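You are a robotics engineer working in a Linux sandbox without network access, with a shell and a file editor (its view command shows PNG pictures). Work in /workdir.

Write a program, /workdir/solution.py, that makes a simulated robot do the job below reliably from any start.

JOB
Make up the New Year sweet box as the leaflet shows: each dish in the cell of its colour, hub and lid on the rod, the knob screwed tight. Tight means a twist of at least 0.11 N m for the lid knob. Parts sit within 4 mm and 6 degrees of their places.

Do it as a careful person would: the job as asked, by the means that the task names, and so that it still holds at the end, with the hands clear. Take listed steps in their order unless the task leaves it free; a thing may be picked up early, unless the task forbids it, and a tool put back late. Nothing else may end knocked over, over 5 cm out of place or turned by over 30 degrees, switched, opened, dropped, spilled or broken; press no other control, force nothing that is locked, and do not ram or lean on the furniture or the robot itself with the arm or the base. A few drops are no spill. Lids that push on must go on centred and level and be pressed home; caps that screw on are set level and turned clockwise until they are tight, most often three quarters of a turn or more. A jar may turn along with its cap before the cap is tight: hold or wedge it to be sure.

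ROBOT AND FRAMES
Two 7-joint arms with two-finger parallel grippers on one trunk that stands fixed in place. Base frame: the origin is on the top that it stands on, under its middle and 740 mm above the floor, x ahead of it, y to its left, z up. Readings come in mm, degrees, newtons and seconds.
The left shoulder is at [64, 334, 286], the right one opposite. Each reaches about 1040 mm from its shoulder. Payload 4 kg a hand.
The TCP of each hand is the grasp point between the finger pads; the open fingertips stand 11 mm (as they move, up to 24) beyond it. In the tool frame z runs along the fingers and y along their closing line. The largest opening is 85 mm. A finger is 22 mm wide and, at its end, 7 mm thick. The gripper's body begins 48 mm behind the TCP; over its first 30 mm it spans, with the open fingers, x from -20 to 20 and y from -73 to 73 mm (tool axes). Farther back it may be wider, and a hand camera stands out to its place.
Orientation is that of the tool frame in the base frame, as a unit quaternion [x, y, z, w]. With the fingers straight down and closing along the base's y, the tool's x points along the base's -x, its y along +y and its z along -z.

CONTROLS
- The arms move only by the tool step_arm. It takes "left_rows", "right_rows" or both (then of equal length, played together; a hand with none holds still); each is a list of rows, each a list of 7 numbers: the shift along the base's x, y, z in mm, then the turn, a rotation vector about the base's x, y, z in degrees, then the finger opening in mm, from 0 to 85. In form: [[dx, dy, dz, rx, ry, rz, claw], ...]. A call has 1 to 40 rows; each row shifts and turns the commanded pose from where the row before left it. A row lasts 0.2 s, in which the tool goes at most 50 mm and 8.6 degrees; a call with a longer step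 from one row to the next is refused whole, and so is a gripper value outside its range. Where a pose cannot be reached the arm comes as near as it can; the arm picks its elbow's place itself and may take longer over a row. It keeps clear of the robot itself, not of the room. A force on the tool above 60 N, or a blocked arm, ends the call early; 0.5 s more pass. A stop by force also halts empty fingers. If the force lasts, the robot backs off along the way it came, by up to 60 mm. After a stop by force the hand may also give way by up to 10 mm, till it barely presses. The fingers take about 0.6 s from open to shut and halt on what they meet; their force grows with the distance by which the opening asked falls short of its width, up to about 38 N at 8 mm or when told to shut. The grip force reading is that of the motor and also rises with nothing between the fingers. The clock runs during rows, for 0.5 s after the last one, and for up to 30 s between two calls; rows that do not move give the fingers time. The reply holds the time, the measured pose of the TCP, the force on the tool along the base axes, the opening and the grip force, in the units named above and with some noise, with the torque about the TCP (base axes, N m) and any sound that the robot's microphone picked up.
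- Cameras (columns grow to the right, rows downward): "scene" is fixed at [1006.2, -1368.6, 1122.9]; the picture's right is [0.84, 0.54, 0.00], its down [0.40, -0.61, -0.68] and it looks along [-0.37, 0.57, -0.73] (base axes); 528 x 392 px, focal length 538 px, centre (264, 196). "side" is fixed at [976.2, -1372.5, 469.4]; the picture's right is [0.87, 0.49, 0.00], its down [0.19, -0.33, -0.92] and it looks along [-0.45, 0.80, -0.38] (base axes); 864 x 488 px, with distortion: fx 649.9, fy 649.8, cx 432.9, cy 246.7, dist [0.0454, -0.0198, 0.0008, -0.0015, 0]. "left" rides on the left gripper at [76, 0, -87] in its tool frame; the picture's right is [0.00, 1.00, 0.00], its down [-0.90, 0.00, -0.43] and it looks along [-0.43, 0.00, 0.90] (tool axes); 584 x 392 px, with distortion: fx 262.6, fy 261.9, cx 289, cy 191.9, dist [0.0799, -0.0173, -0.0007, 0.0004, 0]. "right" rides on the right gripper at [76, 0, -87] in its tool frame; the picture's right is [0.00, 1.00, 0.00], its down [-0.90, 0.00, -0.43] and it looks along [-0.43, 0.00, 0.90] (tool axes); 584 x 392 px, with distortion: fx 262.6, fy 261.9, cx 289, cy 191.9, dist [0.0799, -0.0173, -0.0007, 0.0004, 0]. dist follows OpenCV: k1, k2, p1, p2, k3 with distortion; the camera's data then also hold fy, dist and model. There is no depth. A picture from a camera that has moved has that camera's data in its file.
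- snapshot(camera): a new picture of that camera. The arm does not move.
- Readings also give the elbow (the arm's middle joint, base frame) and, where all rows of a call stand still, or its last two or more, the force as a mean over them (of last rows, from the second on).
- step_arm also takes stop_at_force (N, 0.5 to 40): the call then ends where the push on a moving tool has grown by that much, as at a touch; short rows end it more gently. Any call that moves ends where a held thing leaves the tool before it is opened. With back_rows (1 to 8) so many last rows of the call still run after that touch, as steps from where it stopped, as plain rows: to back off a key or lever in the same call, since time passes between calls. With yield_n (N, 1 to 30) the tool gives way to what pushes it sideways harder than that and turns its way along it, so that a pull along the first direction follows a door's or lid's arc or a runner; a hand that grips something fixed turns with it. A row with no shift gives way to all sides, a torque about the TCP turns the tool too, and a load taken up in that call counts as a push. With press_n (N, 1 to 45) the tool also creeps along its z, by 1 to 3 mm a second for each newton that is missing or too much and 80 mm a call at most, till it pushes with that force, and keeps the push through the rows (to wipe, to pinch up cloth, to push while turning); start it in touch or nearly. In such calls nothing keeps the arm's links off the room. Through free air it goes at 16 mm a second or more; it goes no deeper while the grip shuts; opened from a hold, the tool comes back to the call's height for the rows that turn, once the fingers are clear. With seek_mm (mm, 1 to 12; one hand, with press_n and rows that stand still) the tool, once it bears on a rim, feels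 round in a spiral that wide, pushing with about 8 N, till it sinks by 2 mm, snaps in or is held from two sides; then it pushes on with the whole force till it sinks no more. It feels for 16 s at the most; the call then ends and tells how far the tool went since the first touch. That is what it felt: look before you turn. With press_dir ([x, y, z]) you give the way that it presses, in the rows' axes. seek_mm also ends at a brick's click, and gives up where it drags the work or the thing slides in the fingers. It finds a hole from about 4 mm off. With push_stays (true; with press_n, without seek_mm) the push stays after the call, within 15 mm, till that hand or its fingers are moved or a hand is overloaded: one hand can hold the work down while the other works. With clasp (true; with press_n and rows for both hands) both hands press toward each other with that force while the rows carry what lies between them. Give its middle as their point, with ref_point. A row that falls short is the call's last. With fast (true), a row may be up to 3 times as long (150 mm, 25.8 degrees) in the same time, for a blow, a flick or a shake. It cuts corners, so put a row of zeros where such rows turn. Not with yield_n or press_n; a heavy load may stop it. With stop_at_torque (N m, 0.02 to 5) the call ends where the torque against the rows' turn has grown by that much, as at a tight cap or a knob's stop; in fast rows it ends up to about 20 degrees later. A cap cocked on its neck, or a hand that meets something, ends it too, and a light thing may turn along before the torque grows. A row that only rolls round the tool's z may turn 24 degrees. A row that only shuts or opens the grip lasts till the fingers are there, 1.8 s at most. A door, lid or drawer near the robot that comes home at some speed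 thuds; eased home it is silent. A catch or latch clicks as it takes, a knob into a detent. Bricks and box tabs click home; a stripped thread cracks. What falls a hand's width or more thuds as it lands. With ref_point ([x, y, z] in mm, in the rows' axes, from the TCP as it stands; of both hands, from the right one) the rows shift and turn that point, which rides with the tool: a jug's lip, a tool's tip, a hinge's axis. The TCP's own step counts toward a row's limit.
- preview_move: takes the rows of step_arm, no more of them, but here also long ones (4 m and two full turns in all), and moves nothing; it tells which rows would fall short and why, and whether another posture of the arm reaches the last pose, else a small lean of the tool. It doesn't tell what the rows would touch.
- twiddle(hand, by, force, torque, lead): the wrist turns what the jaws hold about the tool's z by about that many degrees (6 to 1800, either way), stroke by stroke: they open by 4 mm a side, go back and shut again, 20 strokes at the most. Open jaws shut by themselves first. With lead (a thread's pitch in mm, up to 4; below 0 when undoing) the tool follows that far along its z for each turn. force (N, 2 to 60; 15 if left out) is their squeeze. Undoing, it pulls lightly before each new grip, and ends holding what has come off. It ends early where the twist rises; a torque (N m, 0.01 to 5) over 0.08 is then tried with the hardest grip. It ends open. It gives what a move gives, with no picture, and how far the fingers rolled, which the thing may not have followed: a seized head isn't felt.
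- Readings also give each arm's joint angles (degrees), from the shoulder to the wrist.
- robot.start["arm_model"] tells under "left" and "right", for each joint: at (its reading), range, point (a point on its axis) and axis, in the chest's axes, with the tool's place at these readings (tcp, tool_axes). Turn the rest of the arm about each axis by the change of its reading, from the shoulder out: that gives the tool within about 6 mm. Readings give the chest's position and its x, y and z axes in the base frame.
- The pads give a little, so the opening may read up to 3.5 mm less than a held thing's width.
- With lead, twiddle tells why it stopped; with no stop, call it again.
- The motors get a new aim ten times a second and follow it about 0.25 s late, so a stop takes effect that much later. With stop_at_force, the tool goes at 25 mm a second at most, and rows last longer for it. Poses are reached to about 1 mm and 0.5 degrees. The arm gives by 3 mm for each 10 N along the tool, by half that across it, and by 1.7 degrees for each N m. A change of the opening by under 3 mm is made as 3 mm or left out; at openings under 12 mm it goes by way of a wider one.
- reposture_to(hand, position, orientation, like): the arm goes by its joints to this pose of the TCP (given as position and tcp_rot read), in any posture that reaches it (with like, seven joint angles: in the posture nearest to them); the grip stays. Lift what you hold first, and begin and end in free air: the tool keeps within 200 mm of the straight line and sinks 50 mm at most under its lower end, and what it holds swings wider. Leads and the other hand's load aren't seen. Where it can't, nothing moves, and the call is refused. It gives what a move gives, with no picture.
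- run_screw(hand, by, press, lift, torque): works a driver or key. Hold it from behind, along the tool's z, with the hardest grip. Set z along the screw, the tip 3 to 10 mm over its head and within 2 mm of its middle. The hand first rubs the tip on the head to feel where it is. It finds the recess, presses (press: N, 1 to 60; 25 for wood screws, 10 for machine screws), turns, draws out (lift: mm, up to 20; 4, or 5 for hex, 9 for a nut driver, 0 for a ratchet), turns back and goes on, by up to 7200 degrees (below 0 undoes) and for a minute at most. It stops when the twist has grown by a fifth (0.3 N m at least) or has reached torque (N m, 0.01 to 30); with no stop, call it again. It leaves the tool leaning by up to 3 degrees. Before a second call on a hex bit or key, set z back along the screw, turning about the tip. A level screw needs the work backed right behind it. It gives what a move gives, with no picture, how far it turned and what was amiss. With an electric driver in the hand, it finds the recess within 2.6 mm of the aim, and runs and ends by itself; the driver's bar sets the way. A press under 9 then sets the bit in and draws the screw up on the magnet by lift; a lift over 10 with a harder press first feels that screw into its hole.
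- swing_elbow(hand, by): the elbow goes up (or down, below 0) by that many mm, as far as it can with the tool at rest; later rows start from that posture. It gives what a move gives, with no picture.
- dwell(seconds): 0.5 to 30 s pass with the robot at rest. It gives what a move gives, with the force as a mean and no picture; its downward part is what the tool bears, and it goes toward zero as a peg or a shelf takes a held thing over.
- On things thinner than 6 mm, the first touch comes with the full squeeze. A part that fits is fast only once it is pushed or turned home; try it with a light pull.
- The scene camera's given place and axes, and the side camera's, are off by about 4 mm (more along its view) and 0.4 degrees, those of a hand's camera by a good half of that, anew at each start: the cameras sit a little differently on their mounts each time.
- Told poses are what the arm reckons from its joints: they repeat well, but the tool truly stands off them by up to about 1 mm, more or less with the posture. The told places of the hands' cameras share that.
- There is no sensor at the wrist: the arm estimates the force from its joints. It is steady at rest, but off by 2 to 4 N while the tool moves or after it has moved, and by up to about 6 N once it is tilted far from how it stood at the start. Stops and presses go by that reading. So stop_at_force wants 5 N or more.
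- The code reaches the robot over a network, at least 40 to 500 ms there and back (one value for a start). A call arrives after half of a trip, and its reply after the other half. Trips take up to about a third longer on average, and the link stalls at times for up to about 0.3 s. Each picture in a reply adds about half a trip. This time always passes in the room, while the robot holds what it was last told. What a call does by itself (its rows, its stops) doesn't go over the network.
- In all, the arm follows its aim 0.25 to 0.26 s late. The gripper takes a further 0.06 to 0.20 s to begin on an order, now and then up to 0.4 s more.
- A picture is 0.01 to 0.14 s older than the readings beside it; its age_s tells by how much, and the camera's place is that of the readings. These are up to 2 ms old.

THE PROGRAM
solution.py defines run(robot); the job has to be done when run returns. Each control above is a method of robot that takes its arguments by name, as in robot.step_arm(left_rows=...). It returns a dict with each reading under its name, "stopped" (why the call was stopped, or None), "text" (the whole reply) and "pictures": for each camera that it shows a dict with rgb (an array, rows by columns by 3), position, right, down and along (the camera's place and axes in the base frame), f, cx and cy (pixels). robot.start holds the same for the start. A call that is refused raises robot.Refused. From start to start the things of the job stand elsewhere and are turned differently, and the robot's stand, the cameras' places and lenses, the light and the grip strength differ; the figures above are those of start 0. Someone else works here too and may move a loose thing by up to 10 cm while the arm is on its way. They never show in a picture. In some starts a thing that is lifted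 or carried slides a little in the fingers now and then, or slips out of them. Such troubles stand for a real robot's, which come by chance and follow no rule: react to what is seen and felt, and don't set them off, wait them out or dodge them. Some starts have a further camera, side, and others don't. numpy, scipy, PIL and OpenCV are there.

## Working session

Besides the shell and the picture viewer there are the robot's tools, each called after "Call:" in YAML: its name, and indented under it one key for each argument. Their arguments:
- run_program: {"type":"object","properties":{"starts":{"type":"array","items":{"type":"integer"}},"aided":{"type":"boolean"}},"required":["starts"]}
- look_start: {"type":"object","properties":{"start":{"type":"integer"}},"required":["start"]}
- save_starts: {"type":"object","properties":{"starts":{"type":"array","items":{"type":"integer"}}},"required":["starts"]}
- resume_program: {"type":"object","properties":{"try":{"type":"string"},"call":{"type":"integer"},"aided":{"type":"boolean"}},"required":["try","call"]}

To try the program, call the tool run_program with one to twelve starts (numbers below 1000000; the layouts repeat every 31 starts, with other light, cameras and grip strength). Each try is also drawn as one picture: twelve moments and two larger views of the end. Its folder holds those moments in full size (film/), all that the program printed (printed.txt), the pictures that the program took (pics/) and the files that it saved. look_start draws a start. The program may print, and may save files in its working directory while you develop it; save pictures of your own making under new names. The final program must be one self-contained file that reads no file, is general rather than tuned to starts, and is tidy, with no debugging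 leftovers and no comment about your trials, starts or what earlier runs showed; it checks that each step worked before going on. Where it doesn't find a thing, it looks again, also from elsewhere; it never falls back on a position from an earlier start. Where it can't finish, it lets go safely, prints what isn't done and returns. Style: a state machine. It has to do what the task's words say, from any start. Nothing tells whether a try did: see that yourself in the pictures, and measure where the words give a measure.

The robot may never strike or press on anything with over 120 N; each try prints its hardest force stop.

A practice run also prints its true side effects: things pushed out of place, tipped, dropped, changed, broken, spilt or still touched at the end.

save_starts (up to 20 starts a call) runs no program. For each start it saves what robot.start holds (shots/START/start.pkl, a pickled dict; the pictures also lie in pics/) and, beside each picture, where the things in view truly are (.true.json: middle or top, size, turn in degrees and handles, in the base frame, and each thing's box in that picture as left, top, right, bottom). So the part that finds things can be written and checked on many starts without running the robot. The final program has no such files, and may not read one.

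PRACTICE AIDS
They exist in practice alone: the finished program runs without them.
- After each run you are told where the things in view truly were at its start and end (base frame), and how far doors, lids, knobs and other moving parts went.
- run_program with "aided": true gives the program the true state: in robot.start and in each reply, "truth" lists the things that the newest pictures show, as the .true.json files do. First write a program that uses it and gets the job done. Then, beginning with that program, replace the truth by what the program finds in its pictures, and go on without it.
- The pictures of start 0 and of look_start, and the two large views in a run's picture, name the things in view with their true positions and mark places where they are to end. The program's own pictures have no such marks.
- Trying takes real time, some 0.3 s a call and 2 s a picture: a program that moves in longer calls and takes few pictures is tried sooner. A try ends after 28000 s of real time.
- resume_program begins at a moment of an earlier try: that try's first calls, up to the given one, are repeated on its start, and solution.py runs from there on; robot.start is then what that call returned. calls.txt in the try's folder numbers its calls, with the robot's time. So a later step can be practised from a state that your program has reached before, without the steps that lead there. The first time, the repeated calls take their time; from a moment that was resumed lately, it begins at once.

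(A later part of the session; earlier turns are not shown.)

```bash
cd /workdir; cat src/1_geometry.py src/2_shapes.py src/3_vision.py
```

```text
"""Makes up the New Year sweet box: hub, eight dishes, lid and knob, in the leaflet's order.

Every part is found by matching a model of its edges to the pictures, taken by its stem, measured
again in the hand, set down by touch and checked from above. Lengths are mm, angles degrees, and a
pose is a 4 x 4 matrix in the base frame.
"""
from dataclasses import dataclass
from enum import Enum, auto

import cv2
import numpy as np
from scipy.linalg import block_diag
from scipy.ndimage import maximum_filter
from scipy.optimize import least_squares, linear_sum_assignment
from scipy.spatial.transform import Rotation

UP = np.array([0.0, 0.0, 1.0])


# ---------------------------------------------------------------------------------------- geometry

def pose_of(position=(0, 0, 0), turn=(0, 0, 0)):
    """A pose from a position and a rotation vector or matrix."""
    turn = np.array(turn, float)
    pose = np.eye(4)
    pose[:3, :3] = turn if turn.ndim == 2 else cv2.Rodrigues(np.radians(turn))[0]
    pose[:3, 3] = position
    return pose


def upright(position, yaw=0.0):
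    return pose_of(position, (0, 0, yaw))


def inverse(pose):
    return pose_of(-pose[:3, :3].T @ pose[:3, 3], pose[:3, :3].T)


def carry_points(pose, points):
    return np.asarray(points, float) @ pose[:3, :3].T + pose[:3, 3]


def shifted(pose, shift):
    return pose_of(shift) @ pose


def nudged(pose, step, pivot):
    """The pose turned about a pivot and shifted; step is (shift, rotation vector) in base axes."""
    return pose_of(pivot + step[:3], step[3:]) @ shifted(pose, -pivot)


def turn_between(first, second):
    return Rotation.from_matrix(second[:3, :3] @ first[:3, :3].T).as_rotvec(degrees=True)


def distance(first, second):
    return float(np.linalg.norm(first[:3, 3] - second[:3, 3]))


def apart(first, second):
    """The distance between two poses as seen from above."""
    return float(np.linalg.norm(first[:2, 3] - second[:2, 3]))


def excess(value, limit, scale):
    """A cost that is nothing up to the limit and grows with the square beyond it."""
    return max(0.0, (value - limit) / scale) ** 2


def angle_between(first, second):
    return float(np.degrees(np.arccos(np.clip(first @ second, -1, 1))))


def tilt_of(pose):
    return angle_between(pose[:3, 2], UP)


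def bearing(vector):
    return float(np.degrees(np.arctan2(vector[1], vector[0])))


def heading(angle):
    return np.array([np.cos(np.radians(angle)), np.sin(np.radians(angle)), 0.0])


def wrapped(angle):
    return (angle + 180) % 360 - 180


def with_axis(pose, axis):
    """The pose turned the shortest way so that its z runs along the axis."""
    hinge = np.cross(pose[:3, 2], axis)
    turn = hinge / max(np.linalg.norm(hinge), 1e-9) * angle_between(pose[:3, 2], axis)
    return nudged(pose, np.r_[0, 0, 0, turn], pose[:3, 3])


# ------------------------------------------------------------------------------------------ shapes
# An edge is a row of six numbers: a point and the direction in which the edge runs there.

def arc_edges(radius, z, count, span=360.0, centre_x=0.0):
    angles = np.radians(span * ((np.arange(count) + 0.5) / count - 0.5))
    cos, sin, zero = np.cos(angles), np.sin(angles), np.zeros(count)
    return np.c_[centre_x + radius * cos, radius * sin, zero + z, -sin, cos, zero]


def line_edges(start, end, count):
    start, run = np.array(start, float), np.subtract(end, start)
    shares = (np.arange(count)[:, None] + 1) / (count + 1)
    return np.c_[start + shares * run, np.tile(run / np.linalg.norm(run), (count, 1))]


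def turned_edges(edges, yaw):
    turn = upright((0, 0, 0), yaw)
    return np.c_[carry_points(turn, edges[:, :3]), carry_points(turn, edges[:, 3:])]


def wedge(inner, outer, inset, z, apex_x=0.0, count=13):
    """Edges and corners (anticlockwise) of an eighth of a ring whose sides are set in."""
    half = np.radians(22.5)
    nose = (inner - inset / np.sin(half)) * np.tan(half)
    span = half - np.arcsin(inset / outer)
    back = np.linspace(-span, span, 7)
    corners = np.vstack([[inner, nose], [inner, -nose], outer * np.c_[np.cos(back), np.sin(back)]])
    corners[:, 0] += apex_x
    sides = [line_edges([*corners[i], z], [*corners[j], z], n)
             for i, j, n in ((0, 1, count // 3), (1, 2, count), (0, -1, count))]
    return np.vstack(sides + [arc_edges(outer, z, count, 1.9 * np.degrees(span), apex_x)]), corners


def prism(corners, bottom, top):
    """A convex upright solid as rows of (outward normal, offset)."""
    run = np.roll(corners, -1, axis=0) - corners
    normals = np.c_[run[:, 1], -run[:, 0]] / np.linalg.norm(run, axis=1)[:, None]
    walls = np.c_[normals, np.zeros(len(run)), (normals * corners).sum(1)]
    return np.vstack([walls, [0, 0, 1, top], [0, 0, -1, -bottom]])


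@dataclass(frozen=True)
class Stem:
    """The round piece by which a part is held, and the height that the fingertips keep above."""
    radius: float
    bottom: float
    top: float
    keep_above: float


@dataclass(frozen=True, eq=False)
class Shape:
    """A thing's model; its origin is the foot of its stem's axis."""
    edges: np.ndarray
    plan: np.ndarray            # the edges by which it is told from straight above, all at one height
    radius: float
    height: float
    deck: float = 0.0           # the height of its body, above which only the stem rises
    symmetry: float = 0.0       # the turn after which it looks the same; 0 for a round thing
    rings: tuple = ()           # solids of revolution: inner radius, outer radius, bottom, top
    prisms: tuple = ()
    dome: tuple = ()            # half an ellipsoid: radius, bottom, top
    paint: np.ndarray = None    # points that have its colour
    stem: Stem = None

    def outline(self, eye):
        """All edges that an eye in the shape's own frame could see, with those of round faces."""
        edges = [self.edges]
        away = np.hypot(eye[0], eye[1])
        for inner, radius, bottom, top in self.rings:
            if inner == 0 and away > 1.5 * radius:
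                for side in (-1, 1):
                    x, y, _ = radius * heading(bearing(eye) + side * np.degrees(np.arccos(radius / away)))
                    edges.append(line_edges((x, y, bottom), (x, y, top), 4))
        if self.dome:
            radius, bottom, top = self.dome
            axes = np.array([radius, radius, top - bottom])
            sight = (eye - bottom * UP) / axes
            across = heading(bearing(sight) + 90)
            over = np.cross(sight, across) / np.linalg.norm(sight)
            angles = np.linspace(0.1, np.pi - 0.1, 16)[:, None]
            points = sight / (sight @ sight) + across * np.cos(angles) + over * np.sin(angles)
            runs = (over * np.cos(angles) - across * np.sin(angles)) * axes
            edges.append(np.c_[points * axes + bottom * UP, runs / np.linalg.norm(runs, axis=1)[:, None]])
        return np.vstack(edges)

    def hides(self, points, eye, skin=0.3):
        """Which points the shape hides from the eye, all in its own frame."""
        hidden = np.zeros(len(points), bool)
        rays = eye - points + 1e-9
        for inner, outer, bottom, top in self.rings:
            cuts = (np.array([[bottom + skin], [top - skin]]) - points[:, 2]) / rays[:, 2]
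            enter, leave = cuts.min(0).clip(0, 1), cuts.max(0).clip(0, 1)
            nearest = -(points[:, :2] * rays[:, :2]).sum(1) / (rays[:, :2] ** 2).sum(1)
            near, first, last = (np.hypot(*(points[:, :2] + share[:, None] * rays[:, :2]).T)
                                 for share in (nearest.clip(enter, leave), enter, leave))
            hidden |= (leave > enter) & (near < outer - skin) & (np.maximum(first, last) > inner + skin)
        for faces in self.prisms:
            slopes = rays @ faces[:, :3].T
            cuts = (faces[:, 3] - skin - points @ faces[:, :3].T) / slopes
            enter = np.where(slopes < 0, cuts, 0).max(1).clip(0, 1)
            hidden |= enter < np.where(slopes > 0, cuts, 1).min(1).clip(0, 1)
        if self.dome:
            radius, bottom, top = self.dome
            starts, runs = np.array([points - bottom * UP, rays]) / (radius, radius, top - bottom)
            shares = (-(starts * runs).sum(1) / (runs ** 2).sum(1)).clip(0, 1)
            hidden |= (shares > 0) & (np.linalg.norm(starts + shares[:, None] * runs, axis=1) < 0.98)
        return hidden

    def columns(self, pose):
        """Upright cylinders that enclose it, as rows of x, y, radius and top."""
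        lean = np.sin(np.radians(min(tilt_of(pose), 90)))
        rows = []
        for radius, z in ((self.radius, self.deck), (self.stem.radius, self.height)):
            x, y, top = carry_points(pose, z * UP)
            rows.append((x, y, radius, top + radius * lean))
        return rows


CELL_RADIUS = 66.8      # from the rod to the stem of a dish in its cell
TRAY_FLOOR, TRAY_RIM, ROD_TOP = 6.0, 34.0, 84.0


def make_dish():
    rim, corners = wedge(31.8, 100, 1.9, 29, -CELL_RADIUS)
    middle = wedge(32.9, 98.9, 3.0, 29, -CELL_RADIUS)[0]
    edges = [rim, wedge(34, 97.8, 4.1, 29, -CELL_RADIUS)[0], wedge(31.8, 100, 1.9, 3, -CELL_RADIUS)[0],
             arc_edges(7.7, 46.4, 16)]
    edges += [line_edges((*corners[i], 3), (*corners[i], 29), 4) for i in (0, 1, 2, -1)]
    paint = [middle, wedge(31.8, 100, 1.9, 17, -CELL_RADIUS)[0], arc_edges(4, 46.6, 10), arc_edges(7.4, 38, 12)]
    return Shape(np.vstack(edges), middle, 46, 47, 29, 360, rings=((0, 7.4, 30, 46.4),),
                 prisms=(prism(corners, 3, 29),), paint=np.vstack(paint)[:, :3], stem=Stem(7.7, 29.5, 46.5, 31.5))


def make_hub():
    top = arc_edges(28.6, 28, 40)
    edges = [top, arc_edges(28.6, 0, 40), arc_edges(10.7, 28, 16), arc_edges(10.7, 49.4, 20), arc_edges(3.6, 49.4, 10)]
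    paint = [arc_edges(20, 28, 24), arc_edges(28.6, 14, 24)]
    return Shape(np.vstack(edges), top, 29, 49, 28, rings=((0, 28.6, 0, 28), (0, 10.7, 28, 49.4)),
                 paint=np.vstack(paint)[:, :3], stem=Stem(11, 28, 49, 30.5))


def make_lid():
    edges = [arc_edges(radius, z, 48) for radius in (101.8, 106.8) for z in (0, 4.9)]
    edges += [arc_edges(15.7, 22.2, 24), arc_edges(15.7, 39.7, 24), arc_edges(3.5, 39.7, 12)]
    paint = [arc_edges(104.3, 4.9, 30), arc_edges(10, 39.7, 15)]
    return Shape(np.vstack(edges), arc_edges(104.3, 3, 90), 107, 40, 22,
                 rings=((101.8, 106.8, 0, 4.9), (0, 15.7, 22.2, 39.7)),
                 paint=np.vstack(paint)[:, :3], stem=Stem(15.5, 22, 40, 24.5))


def make_knob():
    edges = [arc_edges(14.65, 6.9, 28), arc_edges(14.65, 15.9, 28)]
    paint = [arc_edges(9, 21.2, 12), arc_edges(15.1, 11, 16)]
    return Shape(np.vstack(edges), arc_edges(15, 12, 24), 15, 22, 16, rings=((0, 14.65, 6.9, 15.9),),
                 dome=(15, 13, 22.8), paint=np.vstack(paint)[:, :3], stem=Stem(14.8, 7, 16, 3.5))


def make_tray():
    patch = wedge(35, 99, 4.5, 6.3, count=7)[0]
    bead = [turned_edges(line_edges((38, side, 15.7), (100, side, 15.7), 6), 22.5) for side in (-1, 1)]
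    wall = carry_points(upright((0, 0, 0), 22.5), [(36, -1, 0), (102, -1, 0), (102, 1, 0), (36, 1, 0)])
    yaws = range(0, 360, 45)
    edges = [turned_edges(np.vstack([patch] + bead), yaw) for yaw in yaws]
    edges += [arc_edges(107, 33.8, 72), arc_edges(101.9, 33.8, 72)]
    walls = tuple(prism(carry_points(upright((0, 0, 0), yaw), wall)[:, :2], 0, 15.7) for yaw in yaws)
    return Shape(np.vstack(edges), np.vstack([turned_edges(patch, yaw) for yaw in yaws]), 107, ROD_TOP,
                 TRAY_RIM, 45, rings=((101.9, 107, 0, 33.8),), prisms=walls, stem=Stem(3, TRAY_FLOOR, ROD_TOP, 0))


MAT_HALF, MAT_TOP = np.array([400.0, 165.0]), 8.0


def make_mat():
    corners = [(x * MAT_HALF[0], y * MAT_HALF[1], 0) for x, y in ((-1, -1), (1, -1), (1, 1), (-1, 1))]
    edges = np.vstack([line_edges(corners[i - 1], corners[i], 90 if i % 2 else 50) for i in range(4)])
    return Shape(edges, edges, float(np.hypot(*MAT_HALF)), 0, symmetry=180)


DISH, HUB, LID, KNOB, TRAY, MAT = make_dish(), make_hub(), make_lid(), make_knob(), make_tray(), make_mat()
CELL_PAINT = np.vstack([arc_edges(radius, TRAY_FLOOR + 0.3, 7, 26, -CELL_RADIUS) for radius in (50, 56, 90, 94)])[:, :3]
CELL_PAINT -= TRAY_FLOOR * UP


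# ------------------------------------------------------------------------------------------ vision

def fingertip(gap):
    """How far the fingertips stand beyond the TCP at this opening."""
    return min(24.0, np.sqrt(57.1 ** 2 - (gap / 2 - 4.9) ** 2) - 32)


class Picture:
    """One picture with its camera; for a hand's camera also the tool's pose and opening."""

    def __init__(self, shot, tool=None, gap=85.0, mount=np.eye(4)):
        self.rgb = np.asarray(shot["rgb"], np.float32)
        self.smooth = cv2.GaussianBlur(self.rgb, (0, 0), 0.6)
        axes = Rotation.from_matrix(np.c_[shot["right"], shot["down"], shot["along"]])
        self.told = pose_of(shot["position"], axes.as_matrix())
        self.focal = np.array([shot["f"], shot.get("fy", shot["f"])])
        self.centre = np.array([shot["cx"], shot["cy"]]) - 0.5
        self.lens = np.array(shot.get("dist", np.zeros(5)), float)
        self.tool, self.gap = tool, gap
        self.set_mount(mount)

    def set_mount(self, mount):
        """Takes the camera's true pose to be the told one times mount, and masks the fingers."""
        self.pose = self.told @ mount
        self.eye, self.from_base = self.pose[:3, 3], inverse(self.pose)
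        self.free = np.zeros(self.rgb.shape[:2], np.uint8)
        self.free[3:-3, 3:-3] = 1
        if self.tool is None:
            return
        tip, pad = fingertip(self.gap), self.gap / 2
        finger = [(12, pad - 1.5, tip + 2), (12, pad + 9.5, tip + 2), (13, pad - 1.5, tip - 42), (13, pad + 20, tip - 42)]
        link = [(15, pad - 1.5, tip - 38), (17, pad + 32, tip - 48), (19, pad - 1.5, -62), (19, 75, -62)]
        palm = [(30, 0, -58), (30, 50, -58), (30, 0, -75), (30, 50, -75)]
        for section in (finger, link, palm):
            for side in (-1, 1):
                corners = [(front * x, side * y, z) for x, y, z in section for front in (-1, 1)]
                pixels = self.pixels(carry_points(self.tool, corners)).round().astype(np.int32)
                cv2.fillConvexPoly(self.free, cv2.convexHull(pixels), 0)

    def lens_pixels(self, local):
        x, y = (local[:, :2] / np.maximum(local[:, 2:], 1)).clip(-20, 20).T
        k1, k2, p1, p2, k3 = self.lens
        square = np.minimum(x * x + y * y, 2.5)
        bulge = 1 + square * (k1 + square * (k2 + square * k3))
        bent = np.c_[x * bulge + 2 * p1 * x * y + p2 * (square + 2 * x * x),
                     y * bulge + 2 * p2 * x * y + p1 * (square + 2 * y * y)]
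        return self.centre + self.focal * bent

    def pixels(self, points):
        return self.lens_pixels(carry_points(self.from_base, points))

    def shows(self, pixels):
        columns, rows = pixels.round().astype(int).T
        height, width = self.free.shape
        return self.free[rows.clip(0, height - 1), columns.clip(0, width - 1)] > 0

    def sample(self, pixels):
        return cv2.remap(self.smooth, pixels.astype(np.float32), None, cv2.INTER_LINEAR, borderMode=cv2.BORDER_REPLICATE)

    def unhidden(self, points, bodies):
        """Which points are in view, given the (shape, pose) pairs that may stand before them."""
        seen = self.shows(self.pixels(points))
        for shape, pose in bodies:
            local = inverse(pose)
            seen &= ~shape.hides(carry_points(local, points), carry_points(local, self.eye))
        return seen

    def edges_of(self, shape, pose, others=()):
        """The shape's edges that are in view, in the shape's frame."""
        edges = shape.outline(carry_points(inverse(pose), self.eye))
        return edges[self.unhidden(carry_points(pose, edges[:, :3]), [(shape, pose), *others])]

    def colours(self, points, bodies):
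        seen = points[self.unhidden(points, bodies)]
        return self.sample(self.pixels(seen)[None])[0] if len(seen) else np.zeros((0, 3))

    def edge_offsets(self, pixels, normals, spread):
        """For each pixel the way along its normal to the likeliest edge, and that edge's weight."""
        steps = np.arange(-np.ceil(2.5 * spread) - 1.5, np.ceil(2.5 * spread) + 1.6, 0.5)
        lines = pixels[:, None] + steps[None, :, None] * normals[:, None]
        sideways = 1.2 * normals[:, None, ::-1] * (1, -1)
        profile = (self.sample(lines - sideways) + self.sample(lines) + self.sample(lines + sideways)) / 3
        slope = np.linalg.norm(profile[:, 2:] - profile[:, :-2], axis=2)
        before, here, after = slope[:, :-2], slope[:, 1:-1], slope[:, 2:]
        contrast = here / (profile[:, 2:-2].max(2) + 40)
        strength = contrast ** 2 / (contrast ** 2 + 0.03 ** 2) * ((here > before) & (here >= after))
        best = (strength * contrast ** 0.25 * np.exp(-0.5 * (steps[2:-2] / spread) ** 2)).argmax(1)
        at = np.arange(len(pixels)), best
        fine = 0.25 * (before[at] - after[at]) / np.minimum(before[at] - 2 * here[at] + after[at], -1e-3)
        return steps[2:-2][best] + fine.clip(-0.5, 0.5), strength[at]


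@dataclass
class Match:
    """A fitted pose, the share of its edges in view that the pictures bear out, and their number."""
    pose: np.ndarray
    quality: float
    count: int
    merit: float


def edge_equations(picture, edges, pose, pivot, spread):
    """Offsets and weights of the edges in a picture, and how a step of the pose changes the offsets."""
    points = carry_points(pose, edges[:, :3])
    local = carry_points(picture.from_base, points)
    pixels = picture.lens_pixels(local)
    runs = picture.pixels(points + 0.1 * edges[:, 3:] @ pose[:3, :3].T) - pixels
    normals = runs[:, ::-1] * (-1, 1) / np.maximum(np.linalg.norm(runs, axis=1), 1e-9)[:, None]
    offsets, weights = picture.edge_offsets(pixels, normals, spread)
    slopes = np.c_[normals, -(normals * local[:, :2]).sum(1) / local[:, 2]] * picture.focal[0] / local[:, 2:]
    slopes = slopes @ picture.pose[:3, :3].T
    return offsets, weights, np.c_[slopes, np.radians(np.cross(points - pivot, slopes))]


def leeway(shift, turn, frame=np.eye(4)):
    """How far a pose may lie from the expected one: six steps along and about the frame's axes."""
    axes = frame[:3, :3]
    return block_diag(axes * shift, axes * turn)


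def refine(pictures, shape, start, expected, freedom, others=(), spreads=(4, 3, 2, 1.5, 1, 0.8, 0.8)):
    """Draws a pose onto the pictures' edges; the leeway ties it to the expected one."""
    pose, middle = start, shape.deck * UP
    tie = np.linalg.inv(freedom @ freedom.T)
    for index, spread in enumerate((*spreads, 0.8)):
        if index % 3 == 0 or index == len(spreads):
            views = [(picture, picture.edges_of(shape, pose, others)) for picture in pictures]
            views = [view for view in views if len(view[1])]
            if not views:
                return Match(start, 0.0, 0, 0.0)
        pivot = carry_points(pose, middle)
        parts = [edge_equations(picture, edges, pose, pivot, spread) for picture, edges in views]
        offsets, weights, slopes = (np.concatenate(column) for column in zip(*parts))
        strayed = np.r_[pivot - carry_points(expected, middle), turn_between(expected, pose)]
        if index < len(spreads):
            trust = weights / (1 + (offsets / (0.6 * spread)) ** 2) / spread ** 2
            step = np.linalg.solve(slopes.T @ (slopes * trust[:, None]) + tie, slopes.T @ (trust * offsets) - tie @ strayed)
            pose = nudged(pose, step, pivot)
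    support = float((weights * np.exp(-0.5 * (offsets / 0.6) ** 2)).sum())
    merit = (support - 0.25 * float(strayed @ tie @ strayed)) / (len(offsets) + 12)
    return Match(pose, support / len(offsets), len(offsets), merit)


def fit(pictures, shape, guesses, freedom, others=(), tries=12):
    """The best match from the guessed poses and from starts scattered round them."""
    scatter = np.random.default_rng(0)
    best, tied_to = max(((refine(pictures, shape, guess, guess, freedom, others), guess) for guess in guesses),
                        key=lambda pair: pair[0].merit)
    for index in range(tries):
        origin, share = (best.pose, 0.4) if index % 2 else (tied_to, 0.8)
        start = nudged(origin, share * freedom @ scatter.normal(size=6), carry_points(origin, shape.deck * UP))
        spreads = (2, 1.5, 1.5, 1, 0.8, 0.8) if index % 2 else (4, 3, 2, 1.5, 1, 0.8, 0.8)
        match = refine(pictures, shape, start, tied_to, freedom, others, spreads)
        if match.merit > best.merit:
            best = match
    return best


def calibrate(pictures, trays):
    """The camera's mount and the tray's pose that make the tray's poses in several pictures agree."""
    marks = arc_edges(80, 15, 6)[:, :3]
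    seen = [carry_points(picture.from_base @ tray, marks) for picture, tray in zip(pictures, trays)]
    first = upright((*trays[0][:2, 3], MAT_TOP), bearing(trays[0][:3, 0]))

    def unpack(values):
        return pose_of(values[:3], values[3:6]), nudged(first, values[6:], first[:3, 3])

    def misses(values):
        mount, tray = unpack(values)
        gaps = [carry_points(picture.told @ mount, points) - carry_points(tray, marks)
                for picture, points in zip(pictures, seen)]
        return np.r_[np.ravel(gaps) / 0.5, values / (4, 4, 4, 0.3, 0.3, 0.3, 50, 50, 0.3, 0.05, 0.05, 10)]

    solution = least_squares(misses, np.zeros(12), loss="soft_l1")
    return *unpack(solution.x), 0.5 * float(np.sqrt(np.mean(solution.fun[:-12] ** 2)))


class PlanView:
    """A picture laid flat onto a level square of the room."""

    def __init__(self, picture, centre, half, z, grain):
        ticks = np.arange(-half, half + grain, grain)
        x, y = np.meshgrid(centre[0] + ticks, centre[1] + ticks)
        self.points, self.grain = np.dstack([x, y, np.full_like(x, z)]), grain
        pixels = picture.pixels(self.points.reshape(-1, 3))
        self.valid = cv2.erode(picture.shows(pixels).reshape(x.shape).astype(np.uint8), None).astype(np.float32)
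        self.rgb = picture.sample(pixels.reshape(*x.shape, 2))

    def edge_field(self):
        """Each place's edge as the cosine and sine of twice its direction, scaled by its clearness."""
        rgb = cv2.GaussianBlur(self.rgb, (0, 0), 0.6)
        along_x, along_y = (cv2.Sobel(rgb, cv2.CV_32F, *order) / 8 for order in ((1, 0), (0, 1)))
        field = np.dstack([(along_x ** 2 - along_y ** 2).sum(2), 2 * (along_x * along_y).sum(2)])
        field = cv2.GaussianBlur(field / (rgb.max(2)[..., None] + 40) ** 2, (0, 0), 0.8)
        return field * (self.valid / (np.linalg.norm(field, axis=2) + 0.025 ** 2))[..., None]

    def peaks(self, scores, spacing, least, most):
        tops = (scores == maximum_filter(scores, 2 * int(spacing / self.grain) + 1)) & (scores > least)
        return sorted(zip(*np.nonzero(tops)), key=lambda at: -scores[at])[:most]

    def likenesses(self, shape, least, most, more_views=()):
        """Upright poses, best first, at which the shape's plan meets edges, each with its score."""
        views = [self, *more_views]
        field = sum(view.edge_field() for view in views) / sum(view.valid for view in views).clip(1)[..., None]
        reach = int(shape.radius / self.grain) + 4
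        scores, yaws = np.full(self.valid.shape, -1.0), np.zeros(self.valid.shape)
        for yaw in np.arange(0, shape.symmetry or 1, min(7.5, np.degrees(3 * self.grain / shape.radius))):
            edges = turned_edges(shape.plan, yaw)
            columns, rows = (edges[:, :2] / self.grain + reach).round().astype(int).T
            stencil = np.zeros((2 * reach + 1, 2 * reach + 1, 2), np.float32)
            np.add.at(stencil, (rows, columns), np.c_[edges[:, 4] ** 2 - edges[:, 3] ** 2, -2 * edges[:, 3] * edges[:, 4]])
            score = sum(cv2.filter2D(field[..., i], -1, stencil[..., i], borderType=cv2.BORDER_CONSTANT) for i in (0, 1))
            yaws[score / len(edges) > scores] = yaw
            scores = np.maximum(scores, score / len(edges))
        return [(upright(self.points[at] - shape.plan[0, 2] * UP, yaws[at]), float(scores[at]))
                for at in self.peaks(scores, min(shape.radius, 50) / 2, least, most)]

    def colour_wheels(self, most):
        """Places, best first, round which a disc of the tray's size holds many strong hues."""
        hue, saturation, value = cv2.split(cv2.cvtColor(self.rgb, cv2.COLOR_RGB2HSV))
        strong = (saturation > 0.3) * (value > 25) * self.valid
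        size = 2 * int(95 / self.grain) + 1
        disc = cv2.getStructuringElement(cv2.MORPH_ELLIPSE, (size, size)).astype(np.float32)
        scores = 0
        for middle in range(0, 360, 20):
            share = cv2.filter2D(strong * (1 - abs(wrapped(hue - middle)) / 20).clip(0), -1, disc / disc.sum())
            scores = scores + np.sqrt(share.clip(0, 0.08))
        return [self.points[at] for at in self.peaks(cv2.GaussianBlur(scores, (0, 0), 10 / self.grain), 80, 1.0, most)]


def tint_of(colours, white):
    """Hue and saturation as one vector, from the more saturated half of the colours, as glare pales."""
    hue, saturation, _ = cv2.cvtColor((colours / white).astype(np.float32)[None], cv2.COLOR_RGB2HSV)[0].T
    vectors = saturation[:, None] * np.c_[np.cos(np.radians(hue)), np.sin(np.radians(hue))]
    return np.median(vectors[saturation >= np.median(saturation)], axis=0)
```

```bash
cd /workdir; cat src/4_arm.py src/5_planning.py
```

```text
# --------------------------------------------------------------------------------------------- arm

class Trouble(Exception):
    """A step did not go as planned."""


class OutOfReach(Trouble):
    """The working arm has no way to get there."""


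class Dropped(Trouble):
    """The held part has left the fingers."""


UPPER_ARM, FOREARM, HAND_LENGTH = 421.0, 314.0, 310.0
OPEN = 85.0
FREE_HEIGHT = 135.0     # with the TCP this high the empty hand passes over the rod
MOST_ROWS = 40


class Arm:
    """One arm with its hand and camera. aim is the pose last asked for, tool the one last read."""

    def __init__(self, robot, side):
        self.robot, self.side = robot, side
        model = robot.start["arm_model"][side]
        chest = pose_of(robot.start["chest position"], np.transpose(robot.start["chest axes"]))
        self.shoulder = carry_points(chest, [*model["point"][0][:2], model["point"][1][2]])
        self.roll_sense = -np.sign(np.dot(model["axis"][6], model["tool_axes"][2]))
        self.read(robot.start)
        self.aim, self.claw, self.load = self.tool, OPEN, None
        self.mount, self.white, self.calibrated = np.eye(4), np.ones(3), False

    def read(self, reply):
        turn = Rotation.from_quat(reply[f"{self.side}_tcp_rot"]).as_matrix()
        self.tool = pose_of(reply[f"{self.side}_position"], turn)
        self.gap = reply[f"{self.side}_finger_gap"]
        self.last_joint = reply[f"{self.side}_joint angles"][6] * self.roll_sense

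    def look(self):
        shot = self.robot.snapshot(camera=self.side)["pictures"][self.side]
        return Picture(shot, self.tool, self.gap, self.mount)

    # Where the arm can go

    def polar(self, point):
        offset = np.subtract(point[:2], self.shoulder[:2])
        return float(np.hypot(*offset)), bearing(offset)

    def roll(self, pose):
        """The hand's turn about the vertical: 0 with the camera outward, the middle of the last joint's range."""
        return wrapped(bearing(pose[:3, 1]) + 90 - self.polar(pose[:3, 3])[1])

    def stance(self, point, roll, lean=0.0):
        """The tool at a point, fingers down; a positive lean raises the camera."""
        return upright(point, self.polar(point)[1] + roll + 180) @ pose_of(turn=(0, 180 + lean, 0))

    def strain(self, pose):
        """Nothing for an easy pose, growing toward the arm's limits and infinite beyond them."""
        wrist = pose[:3, 3] - HAND_LENGTH * pose[:3, 2] - self.shoulder
        span, roll = np.linalg.norm(wrist), abs(self.roll(pose))
        if not 255 < span < 725 or roll > 165:
            return np.inf
        pitch = np.arcsin(wrist[2] / span) - np.arccos((FOREARM ** 2 + span ** 2 - UPPER_ARM ** 2) / (2 * FOREARM * span))
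        bend = angle_between(np.cos(pitch) * heading(bearing(wrist)) + np.sin(pitch) * UP, pose[:3, 2])
        return (excess(span, 685, 20) + excess(285, span, 20) + excess(roll, 125, 25) + excess(22, bend, 15)
                + excess(bend, 100, 5) + excess(200, np.hypot(*wrist[:2]), 40))

    def arc(self, start, goal, pace):
        """Poses a row apart that swing round the arm's base and never roll past the joint's end."""
        (radius, azimuth), (goal_radius, goal_azimuth) = self.polar(start[:3, 3]), self.polar(goal[:3, 3])
        reach, swing, rise = goal_radius - radius, goal_azimuth - azimuth, goal[2, 3] - start[2, 3]
        spin = self.roll(goal) - self.roll(start) + swing
        spun = upright((0, 0, 0), spin) @ start
        tip = turn_between(spun, goal)
        length = np.linalg.norm([reach, np.radians(swing) * max(radius, goal_radius), rise])
        count = int(np.ceil(max(length / pace, (abs(spin) + np.linalg.norm(tip)) / min(7.5, pace / 4), 0.1)))
        poses = []
        for share in np.arange(1, count + 1) / count:
            pose = upright((0, 0, 0), (share - 1) * spin) @ pose_of(turn=share * tip) @ spun
            pose[:3, 3] = self.shoulder + (radius + share * reach) * heading(azimuth + share * swing)
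            pose[2, 3] = start[2, 3] + share * rise
            poses.append(pose)
        return poses

    def route(self, goal, floor=lambda pose: FREE_HEIGHT):
        """Up, across and down to the goal; floor gives the TCP's least height on the way across."""
        def lifted(pose):
            return shifted(pose, max(0.0, floor(pose) - pose[2, 3]) * UP)

        pace = 24 if self.load else 38
        first, last = lifted(self.aim), lifted(goal)
        across = [lifted(pose) for pose in self.arc(first, last, pace)]
        return [*self.arc(self.aim, first, pace), first, *across, last, *self.arc(last, goal, pace)]

    def can_follow(self, poses):
        """Asks the robot whether the poses are in reach, one after the other."""
        poses = poses[::-max(2, int(np.ceil(len(poses) / MOST_ROWS)))][::-1]
        rows = [[*(goal[:3, 3] - start[:3, 3]).tolist(), *turn_between(start, goal).tolist(), self.claw]
                for start, goal in zip([self.aim, *poses], poses)]
        try:
            return "fall short" not in self.robot.preview_move(**{f"{self.side}_rows": rows})["text"]
        except self.robot.Refused:
            return False

    # Moving

    def row_to(self, pose):
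        shift, turn = (pose[:3, 3] - self.aim[:3, 3]).round(1), turn_between(self.aim, pose).round(1)
        self.aim = nudged(self.aim, np.r_[shift, turn], self.aim[:3, 3])
        return [*shift.tolist(), *turn.tolist(), self.claw]

    def play(self, poses, **options):
        """Takes the tool through the poses, a row each, and tells whether it got through."""
        for first in range(0, len(poses), MOST_ROWS):
            rows = [self.row_to(pose) for pose in poses[first:first + MOST_ROWS]]
            reply = self.robot.step_arm(**{f"{self.side}_rows": rows}, **options)
            self.read(reply)
            astray = distance(self.aim, self.tool) > 8 or np.linalg.norm(turn_between(self.aim, self.tool)) > 4
            if reply["stopped"] or astray:
                self.aim = self.tool
            if self.load and self.gap < self.load - 5:
                self.load = None
                raise Dropped("it slipped out of the fingers")
            if reply["stopped"] or astray:
                return False
        return True

    def wait(self, rows, **options):
        return self.play([self.aim] * rows, **options)

    def follow(self, poses):
        """Moves through free air and comes to rest. Half of what the tool misses is put down to the aim."""
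        if not self.play(poses + poses[-1:] * 2):
            self.wait(3)
            raise Trouble("the arm was held up on its way")
        miss = np.r_[self.tool[:3, 3] - self.aim[:3, 3], turn_between(self.aim, self.tool)]
        self.aim = nudged(self.aim, miss / 2, self.aim[:3, 3])

    def glide(self, goal, pace=20):
        self.follow(self.arc(self.aim, goal, pace))

    def rise(self, height, pace=15):
        self.glide(shifted(self.aim, height * UP), pace)

    def settle_at(self, goal, point=(0, 0, 0), within=0.35):
        """Brings a point of the tool exactly to where it lies in the goal, as seen from above."""
        for _ in range(4):
            self.glide(goal, 10)
            if np.linalg.norm((carry_points(goal, point) - carry_points(self.tool, point))[:2]) < within:
                return

    def feel_to(self, goal, pace=2.5):
        """Creeps to the goal unless it bears on something before; tells how much of the way is left."""
        for _ in range(4):
            before = self.tool
            if self.play(self.arc(self.aim, goal, pace), stop_at_force=9):
                return 0.0
            if distance(before, self.tool) < 1.5:
                break
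        return distance(self.tool, goal)

    def seek(self):
        """Feels round for the hole under a part that bears on its rim."""
        self.wait(3, press_n=8, seek_mm=4, press_dir=[0, 0, -1])
        self.aim = self.tool

    def shut_on(self, width):
        self.claw = 0.0
        self.wait(5)
        if abs(self.gap - width) > 3:
            raise Trouble(f"the fingers shut to {self.gap:.0f} mm, not {width:.0f}")
        self.load = width

    def open_to(self, claw):
        self.claw, self.load = float(claw), None
        self.wait(5)

    def unwind(self):
        """Rolls the hand away from the end of its last joint."""
        if abs(self.last_joint) > 155:
            back = np.array([0, 0, 0, 0, 0, -6.0 * np.sign(self.last_joint)])
            self.follow([nudged(self.aim, rows * back, self.aim[:3, 3]) for rows in range(1, 6)])

    def park(self, work=None):
        """Draws the hand in and up, and swings it outward as far as it takes to clear the work."""
        self.unwind()
        azimuth, roll = self.polar(self.aim[:3, 3])[1], self.roll(self.aim)
        outward = np.sign(self.shoulder[1])
        for swing in range(0, 200, 10):
            spot = self.shoulder + 300 * heading(azimuth + outward * swing) + 115 * UP
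            if swing == 0:
                self.glide(self.stance(spot, roll), 38)
            if work is None or np.linalg.norm(spot[:2] - work[:2]) > 540 or outward * azimuth + swing > 80:
                break
        self.glide(self.stance(spot, roll), 38)


# ---------------------------------------------------------------------------------------- planning

@dataclass(eq=False)
class Part:
    """A thing to be put into the box. seat is its place in the tray's frame, pose where it was last seen."""
    name: str
    shape: Shape
    tint: np.ndarray
    seat: np.ndarray
    entry: float                # the height in the tray's frame below which it may touch the box
    pose: np.ndarray = None
    placed: bool = False
    fell: bool = False
    setbacks: int = 0


CAMERA = np.array([76.0, 0.0, -87.0])
HAND_BALLS = np.array([(0, 55, -62, 20), (0, -55, -62, 20), (0, 0, -95, 45), (0, 0, -150, 48), (*CAMERA, 22),
                       (45, 0, -100, 22), (55, 0, -165, 35), (0, 0, -225, 48)], float)


def hand_balls(tool, gap):
    """The hand as balls: centres in the base frame, and radii."""
    tip, pad = fingertip(gap), gap / 2
    finger = [(7, pad + 3.5, tip - 4, 4), (-7, pad + 3.5, tip - 4, 4), (0, pad + 6, tip - 20, 11),
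              (0, pad + 12, tip - 40, 15), (0, pad + 22, -38, 18)]
    balls = np.vstack([finger, np.multiply(finger, (1, -1, 1, 1)), HAND_BALLS])
    return carry_points(tool, balls[:, :3]), balls[:, 3]


def grips(shape, pose):
    """Tool poses that hold the part's stem, each with a cost for leaning and for a shallow hold."""
    stem = shape.stem
    middle = (stem.bottom + stem.top) / 2
    band = np.linspace(stem.bottom, stem.top, 15) - middle
    for turn in range(0, 360, 15):
        for lean in (0, 8, -8, 16, -16, 24, -24, 30, -30, 36, -36, 42, -42, 48, -48):
            tool = pose @ upright(middle * UP, turn) @ pose_of(turn=(0, 180 + lean, 0))
            if tool[2, 2] > -0.5:
                continue
            sin, cos = np.sin(np.radians(lean)), np.cos(np.radians(lean))
            choices = []
            for aside in (0, 2.5, -2.5, 5, -5, 7, -7):
                ends = np.array([aside - 11, aside + 11])
                lowest = tool[2, 3] + (ends * tool[2, 0]).min() - abs(tool[2, 1]) * (stem.radius + 18)
                depth = min((middle - stem.keep_above + (ends * sin).min()) / cos, (MAT_TOP + 1.5 - lowest) / tool[2, 2])
                covered = np.mean((abs(band * sin - aside) < 9) & (-band * cos < depth))
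                choices.append((excess(0.8, covered, 0.15) + (aside / 15) ** 2, aside, depth, covered))
            cost, aside, depth, covered = min(choices)
            if covered > 0.35:
                cost += (lean / (18 if lean > 0 else 14)) ** 2
                yield tool @ pose_of((aside, 0, depth - fingertip(2 * stem.radius))), cost


def hover_over(tool, height=50):
    """The tool drawn up between its own fingers' planes."""
    way = UP - tool[2, 1] * tool[:3, 1]
    return shifted(tool, height * way / np.linalg.norm(way))


class Room:
    """What is known to stand where, and the poses that keep clear of it."""

    def __init__(self, arms):
        self.tray, self.mat, self.parts = None, None, []
        self.fixtures = [(0, 0, 1e5, MAT_TOP), (0, 0, 55, 300)] + [(*arm.shoulder[:2], 45, 300) for arm in arms]

    def move_tray(self, pose):
        self.tray = pose
        for part in self.parts:
            if part.placed:
                part.pose = pose @ part.seat

    def bodies(self, but=None):
        """The (shape, pose) pairs of all known things."""
        parts = [(part.shape, part.pose) for part in self.parts if part is not but and part.pose is not None]
        return parts + ([] if self.tray is None else [(TRAY, self.tray)])

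    def bodies_near(self, pose, but=None):
        """Those that may hide some of a thing at this pose."""
        return [(shape, other) for shape, other in self.bodies(but) if apart(pose, other) < shape.radius + 90]

    def columns(self, but=None):
        return np.array(self.fixtures + [row for shape, pose in self.bodies(but) for row in shape.columns(pose)])

    def overhang(self, points):
        """How far the points lie outside the mat; negative inside it."""
        return (abs(carry_points(inverse(self.mat), points)[..., :2]) - MAT_HALF).max(-1)

    def hazard(self, tool, gap, columns):
        """The cost of coming near known things, or of sticking out low beyond the mat among unknown ones."""
        centres, radii = hand_balls(tool, gap)
        beside = np.linalg.norm(centres[:, None, :2] - columns[:, :2], axis=2) - columns[:, 2]
        clearance = np.hypot(beside.clip(0), (centres[:, 2:] - columns[:, 3]).clip(0)).min(1) - radii
        if clearance.min() < 0.5:
            return np.inf
        cost = 2 * float((1 - clearance / radii.clip(0, 20)).clip(0).max()) ** 2
        if self.mat is not None:
            beyond = self.overhang(centres) + radii - 0.25 * centres[:, 2]
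            cost += excess(beyond[centres[:, 2] - radii < 330].max(initial=0), 20, 45)
        return cost

    def viewpoints(self, arm, target, away, slant=0, unlike=()):
        """Tool poses, best first, from which the camera sees the target that far away and that far off the vertical."""
        columns, options = self.columns(), []
        for roll in range(-150, 151, 25):
            for lean in (-35, -20, -10, 0, 12, 24, 36, 48):
                for off_axis in (4, 12, 20):
                    sight = np.array([-np.sin(np.radians(off_axis)), 0, np.cos(np.radians(off_axis))])
                    tool = arm.stance(target, roll, lean) @ pose_of(-CAMERA - away * sight)
                    cost = arm.strain(tool)
                    if cost == np.inf:
                        continue
                    cost += self.hazard(tool, OPEN, columns) + ((abs(lean - off_axis) - slant) / 14) ** 2
                    cost += ((off_axis - 12) / 9) ** 2 + (lean / 50) ** 2 + abs(roll - arm.roll(arm.aim)) / 200
                    cost += sum(excess(95, angle_between(tool[:3, 1], other.tool[:3, 1]), 35) for other in unlike)
                    options.append((cost, tool))
        return ranked(options)

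    def set_downs(self, arm, part, hold, target, turns):
        """(cost, tool pose) pairs, best first, that bring a part so held to the target, turned by any of the turns."""
        columns, options = self.columns(but=part), []
        for turn in turns:
            tool = target @ upright((0, 0, 0), turn) @ inverse(hold)
            cost = max(arm.strain(tool), arm.strain(shifted(tool, (CARRY_HIGH - target[2, 3]) * UP)))
            if cost < np.inf:
                options.append((cost + self.hazard(tool, 2 * part.shape.stem.radius + 12, columns), tool))
        return sorted((option for option in options if option[0] < np.inf), key=lambda option: option[0])

    def seatings(self, arm, part, hold):
        turns = (0,) if part.shape.symmetry else range(0, 360, 20)
        return self.set_downs(arm, part, hold, self.tray @ part.seat, turns)

    def grasps(self, arm, part):
        """Tool poses, best first, that take the part; those from which it can go straight to its seat are favoured."""
        columns, options = self.columns(but=part), []
        for tool, cost in grips(part.shape, part.pose):
            cost += max(arm.strain(tool), arm.strain(shifted(tool, (FREE_HEIGHT - tool[2, 3]) * UP)))
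            if cost < np.inf:
                cost += self.hazard(tool, grasp_opening(part.shape), columns) + self.hazard(hover_over(tool), OPEN, columns) / 4
                options.append((cost + abs(arm.roll(tool) - arm.roll(arm.aim)) / 300, tool))
        totals = []
        for cost, tool in sorted(options, key=lambda option: option[0])[:60]:
            seatings = self.seatings(arm, part, inverse(tool) @ part.pose)
            totals.append((cost + min([STAGING_COST] + [seating[0] for seating in seatings]), tool))
        return ranked(totals)

    def free_spots(self, arm, part):
        """Bare places on the mat, best first, where a part can be set down and taken anew."""
        others = np.array([(*pose[:2, 3], shape.radius) for shape, pose in self.bodies(but=part)])
        options = []
        for x in np.arange(-MAT_HALF[0], MAT_HALF[0], 15):
            for y in np.arange(-MAT_HALF[1], MAT_HALF[1], 15):
                spot = upright((*carry_points(self.mat, (x, y, 0))[:2], MAT_TOP))
                inside = -self.overhang(spot[:3, 3]) - part.shape.radius
                room = (np.linalg.norm(others[:, :2] - spot[:2, 3], axis=1) - others[:, 2]).min() - part.shape.radius
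                if inside > 5 and room > 3:
                    radius = arm.polar(spot[:3, 3])[0]
                    options.append((excess(40, inside, 25) + excess(35, room, 12) + excess(300, radius, 30)
                                    + excess(radius, 600, 40) + apart(spot, arm.tool) / 200, spot))
        return ranked(options)

    def carry_floor(self, shape, hold):
        """For a part so held, the TCP's least height at a pose: over the loose things, and over the rod near it."""
        def floor(tool):
            pose = tool @ hold
            nearness = np.clip((shape.radius + 60 - apart(pose, self.tray)) / 45, 0, 1)
            sag = shape.radius * np.sin(np.radians(min(tilt_of(pose), 90)))
            return tool[2, 3] - pose[2, 3] + sag + CARRY_LOW + nearness * (CARRY_HIGH - CARRY_LOW)
        return floor


CARRY_LOW, CARRY_HIGH = 72.0, 104.0
STAGING_COST = 6.0


def grasp_opening(shape):
    return 2 * shape.stem.radius + 22


def ranked(options):
    return [thing for cost, thing in sorted(options, key=lambda option: option[0]) if cost < np.inf]
```

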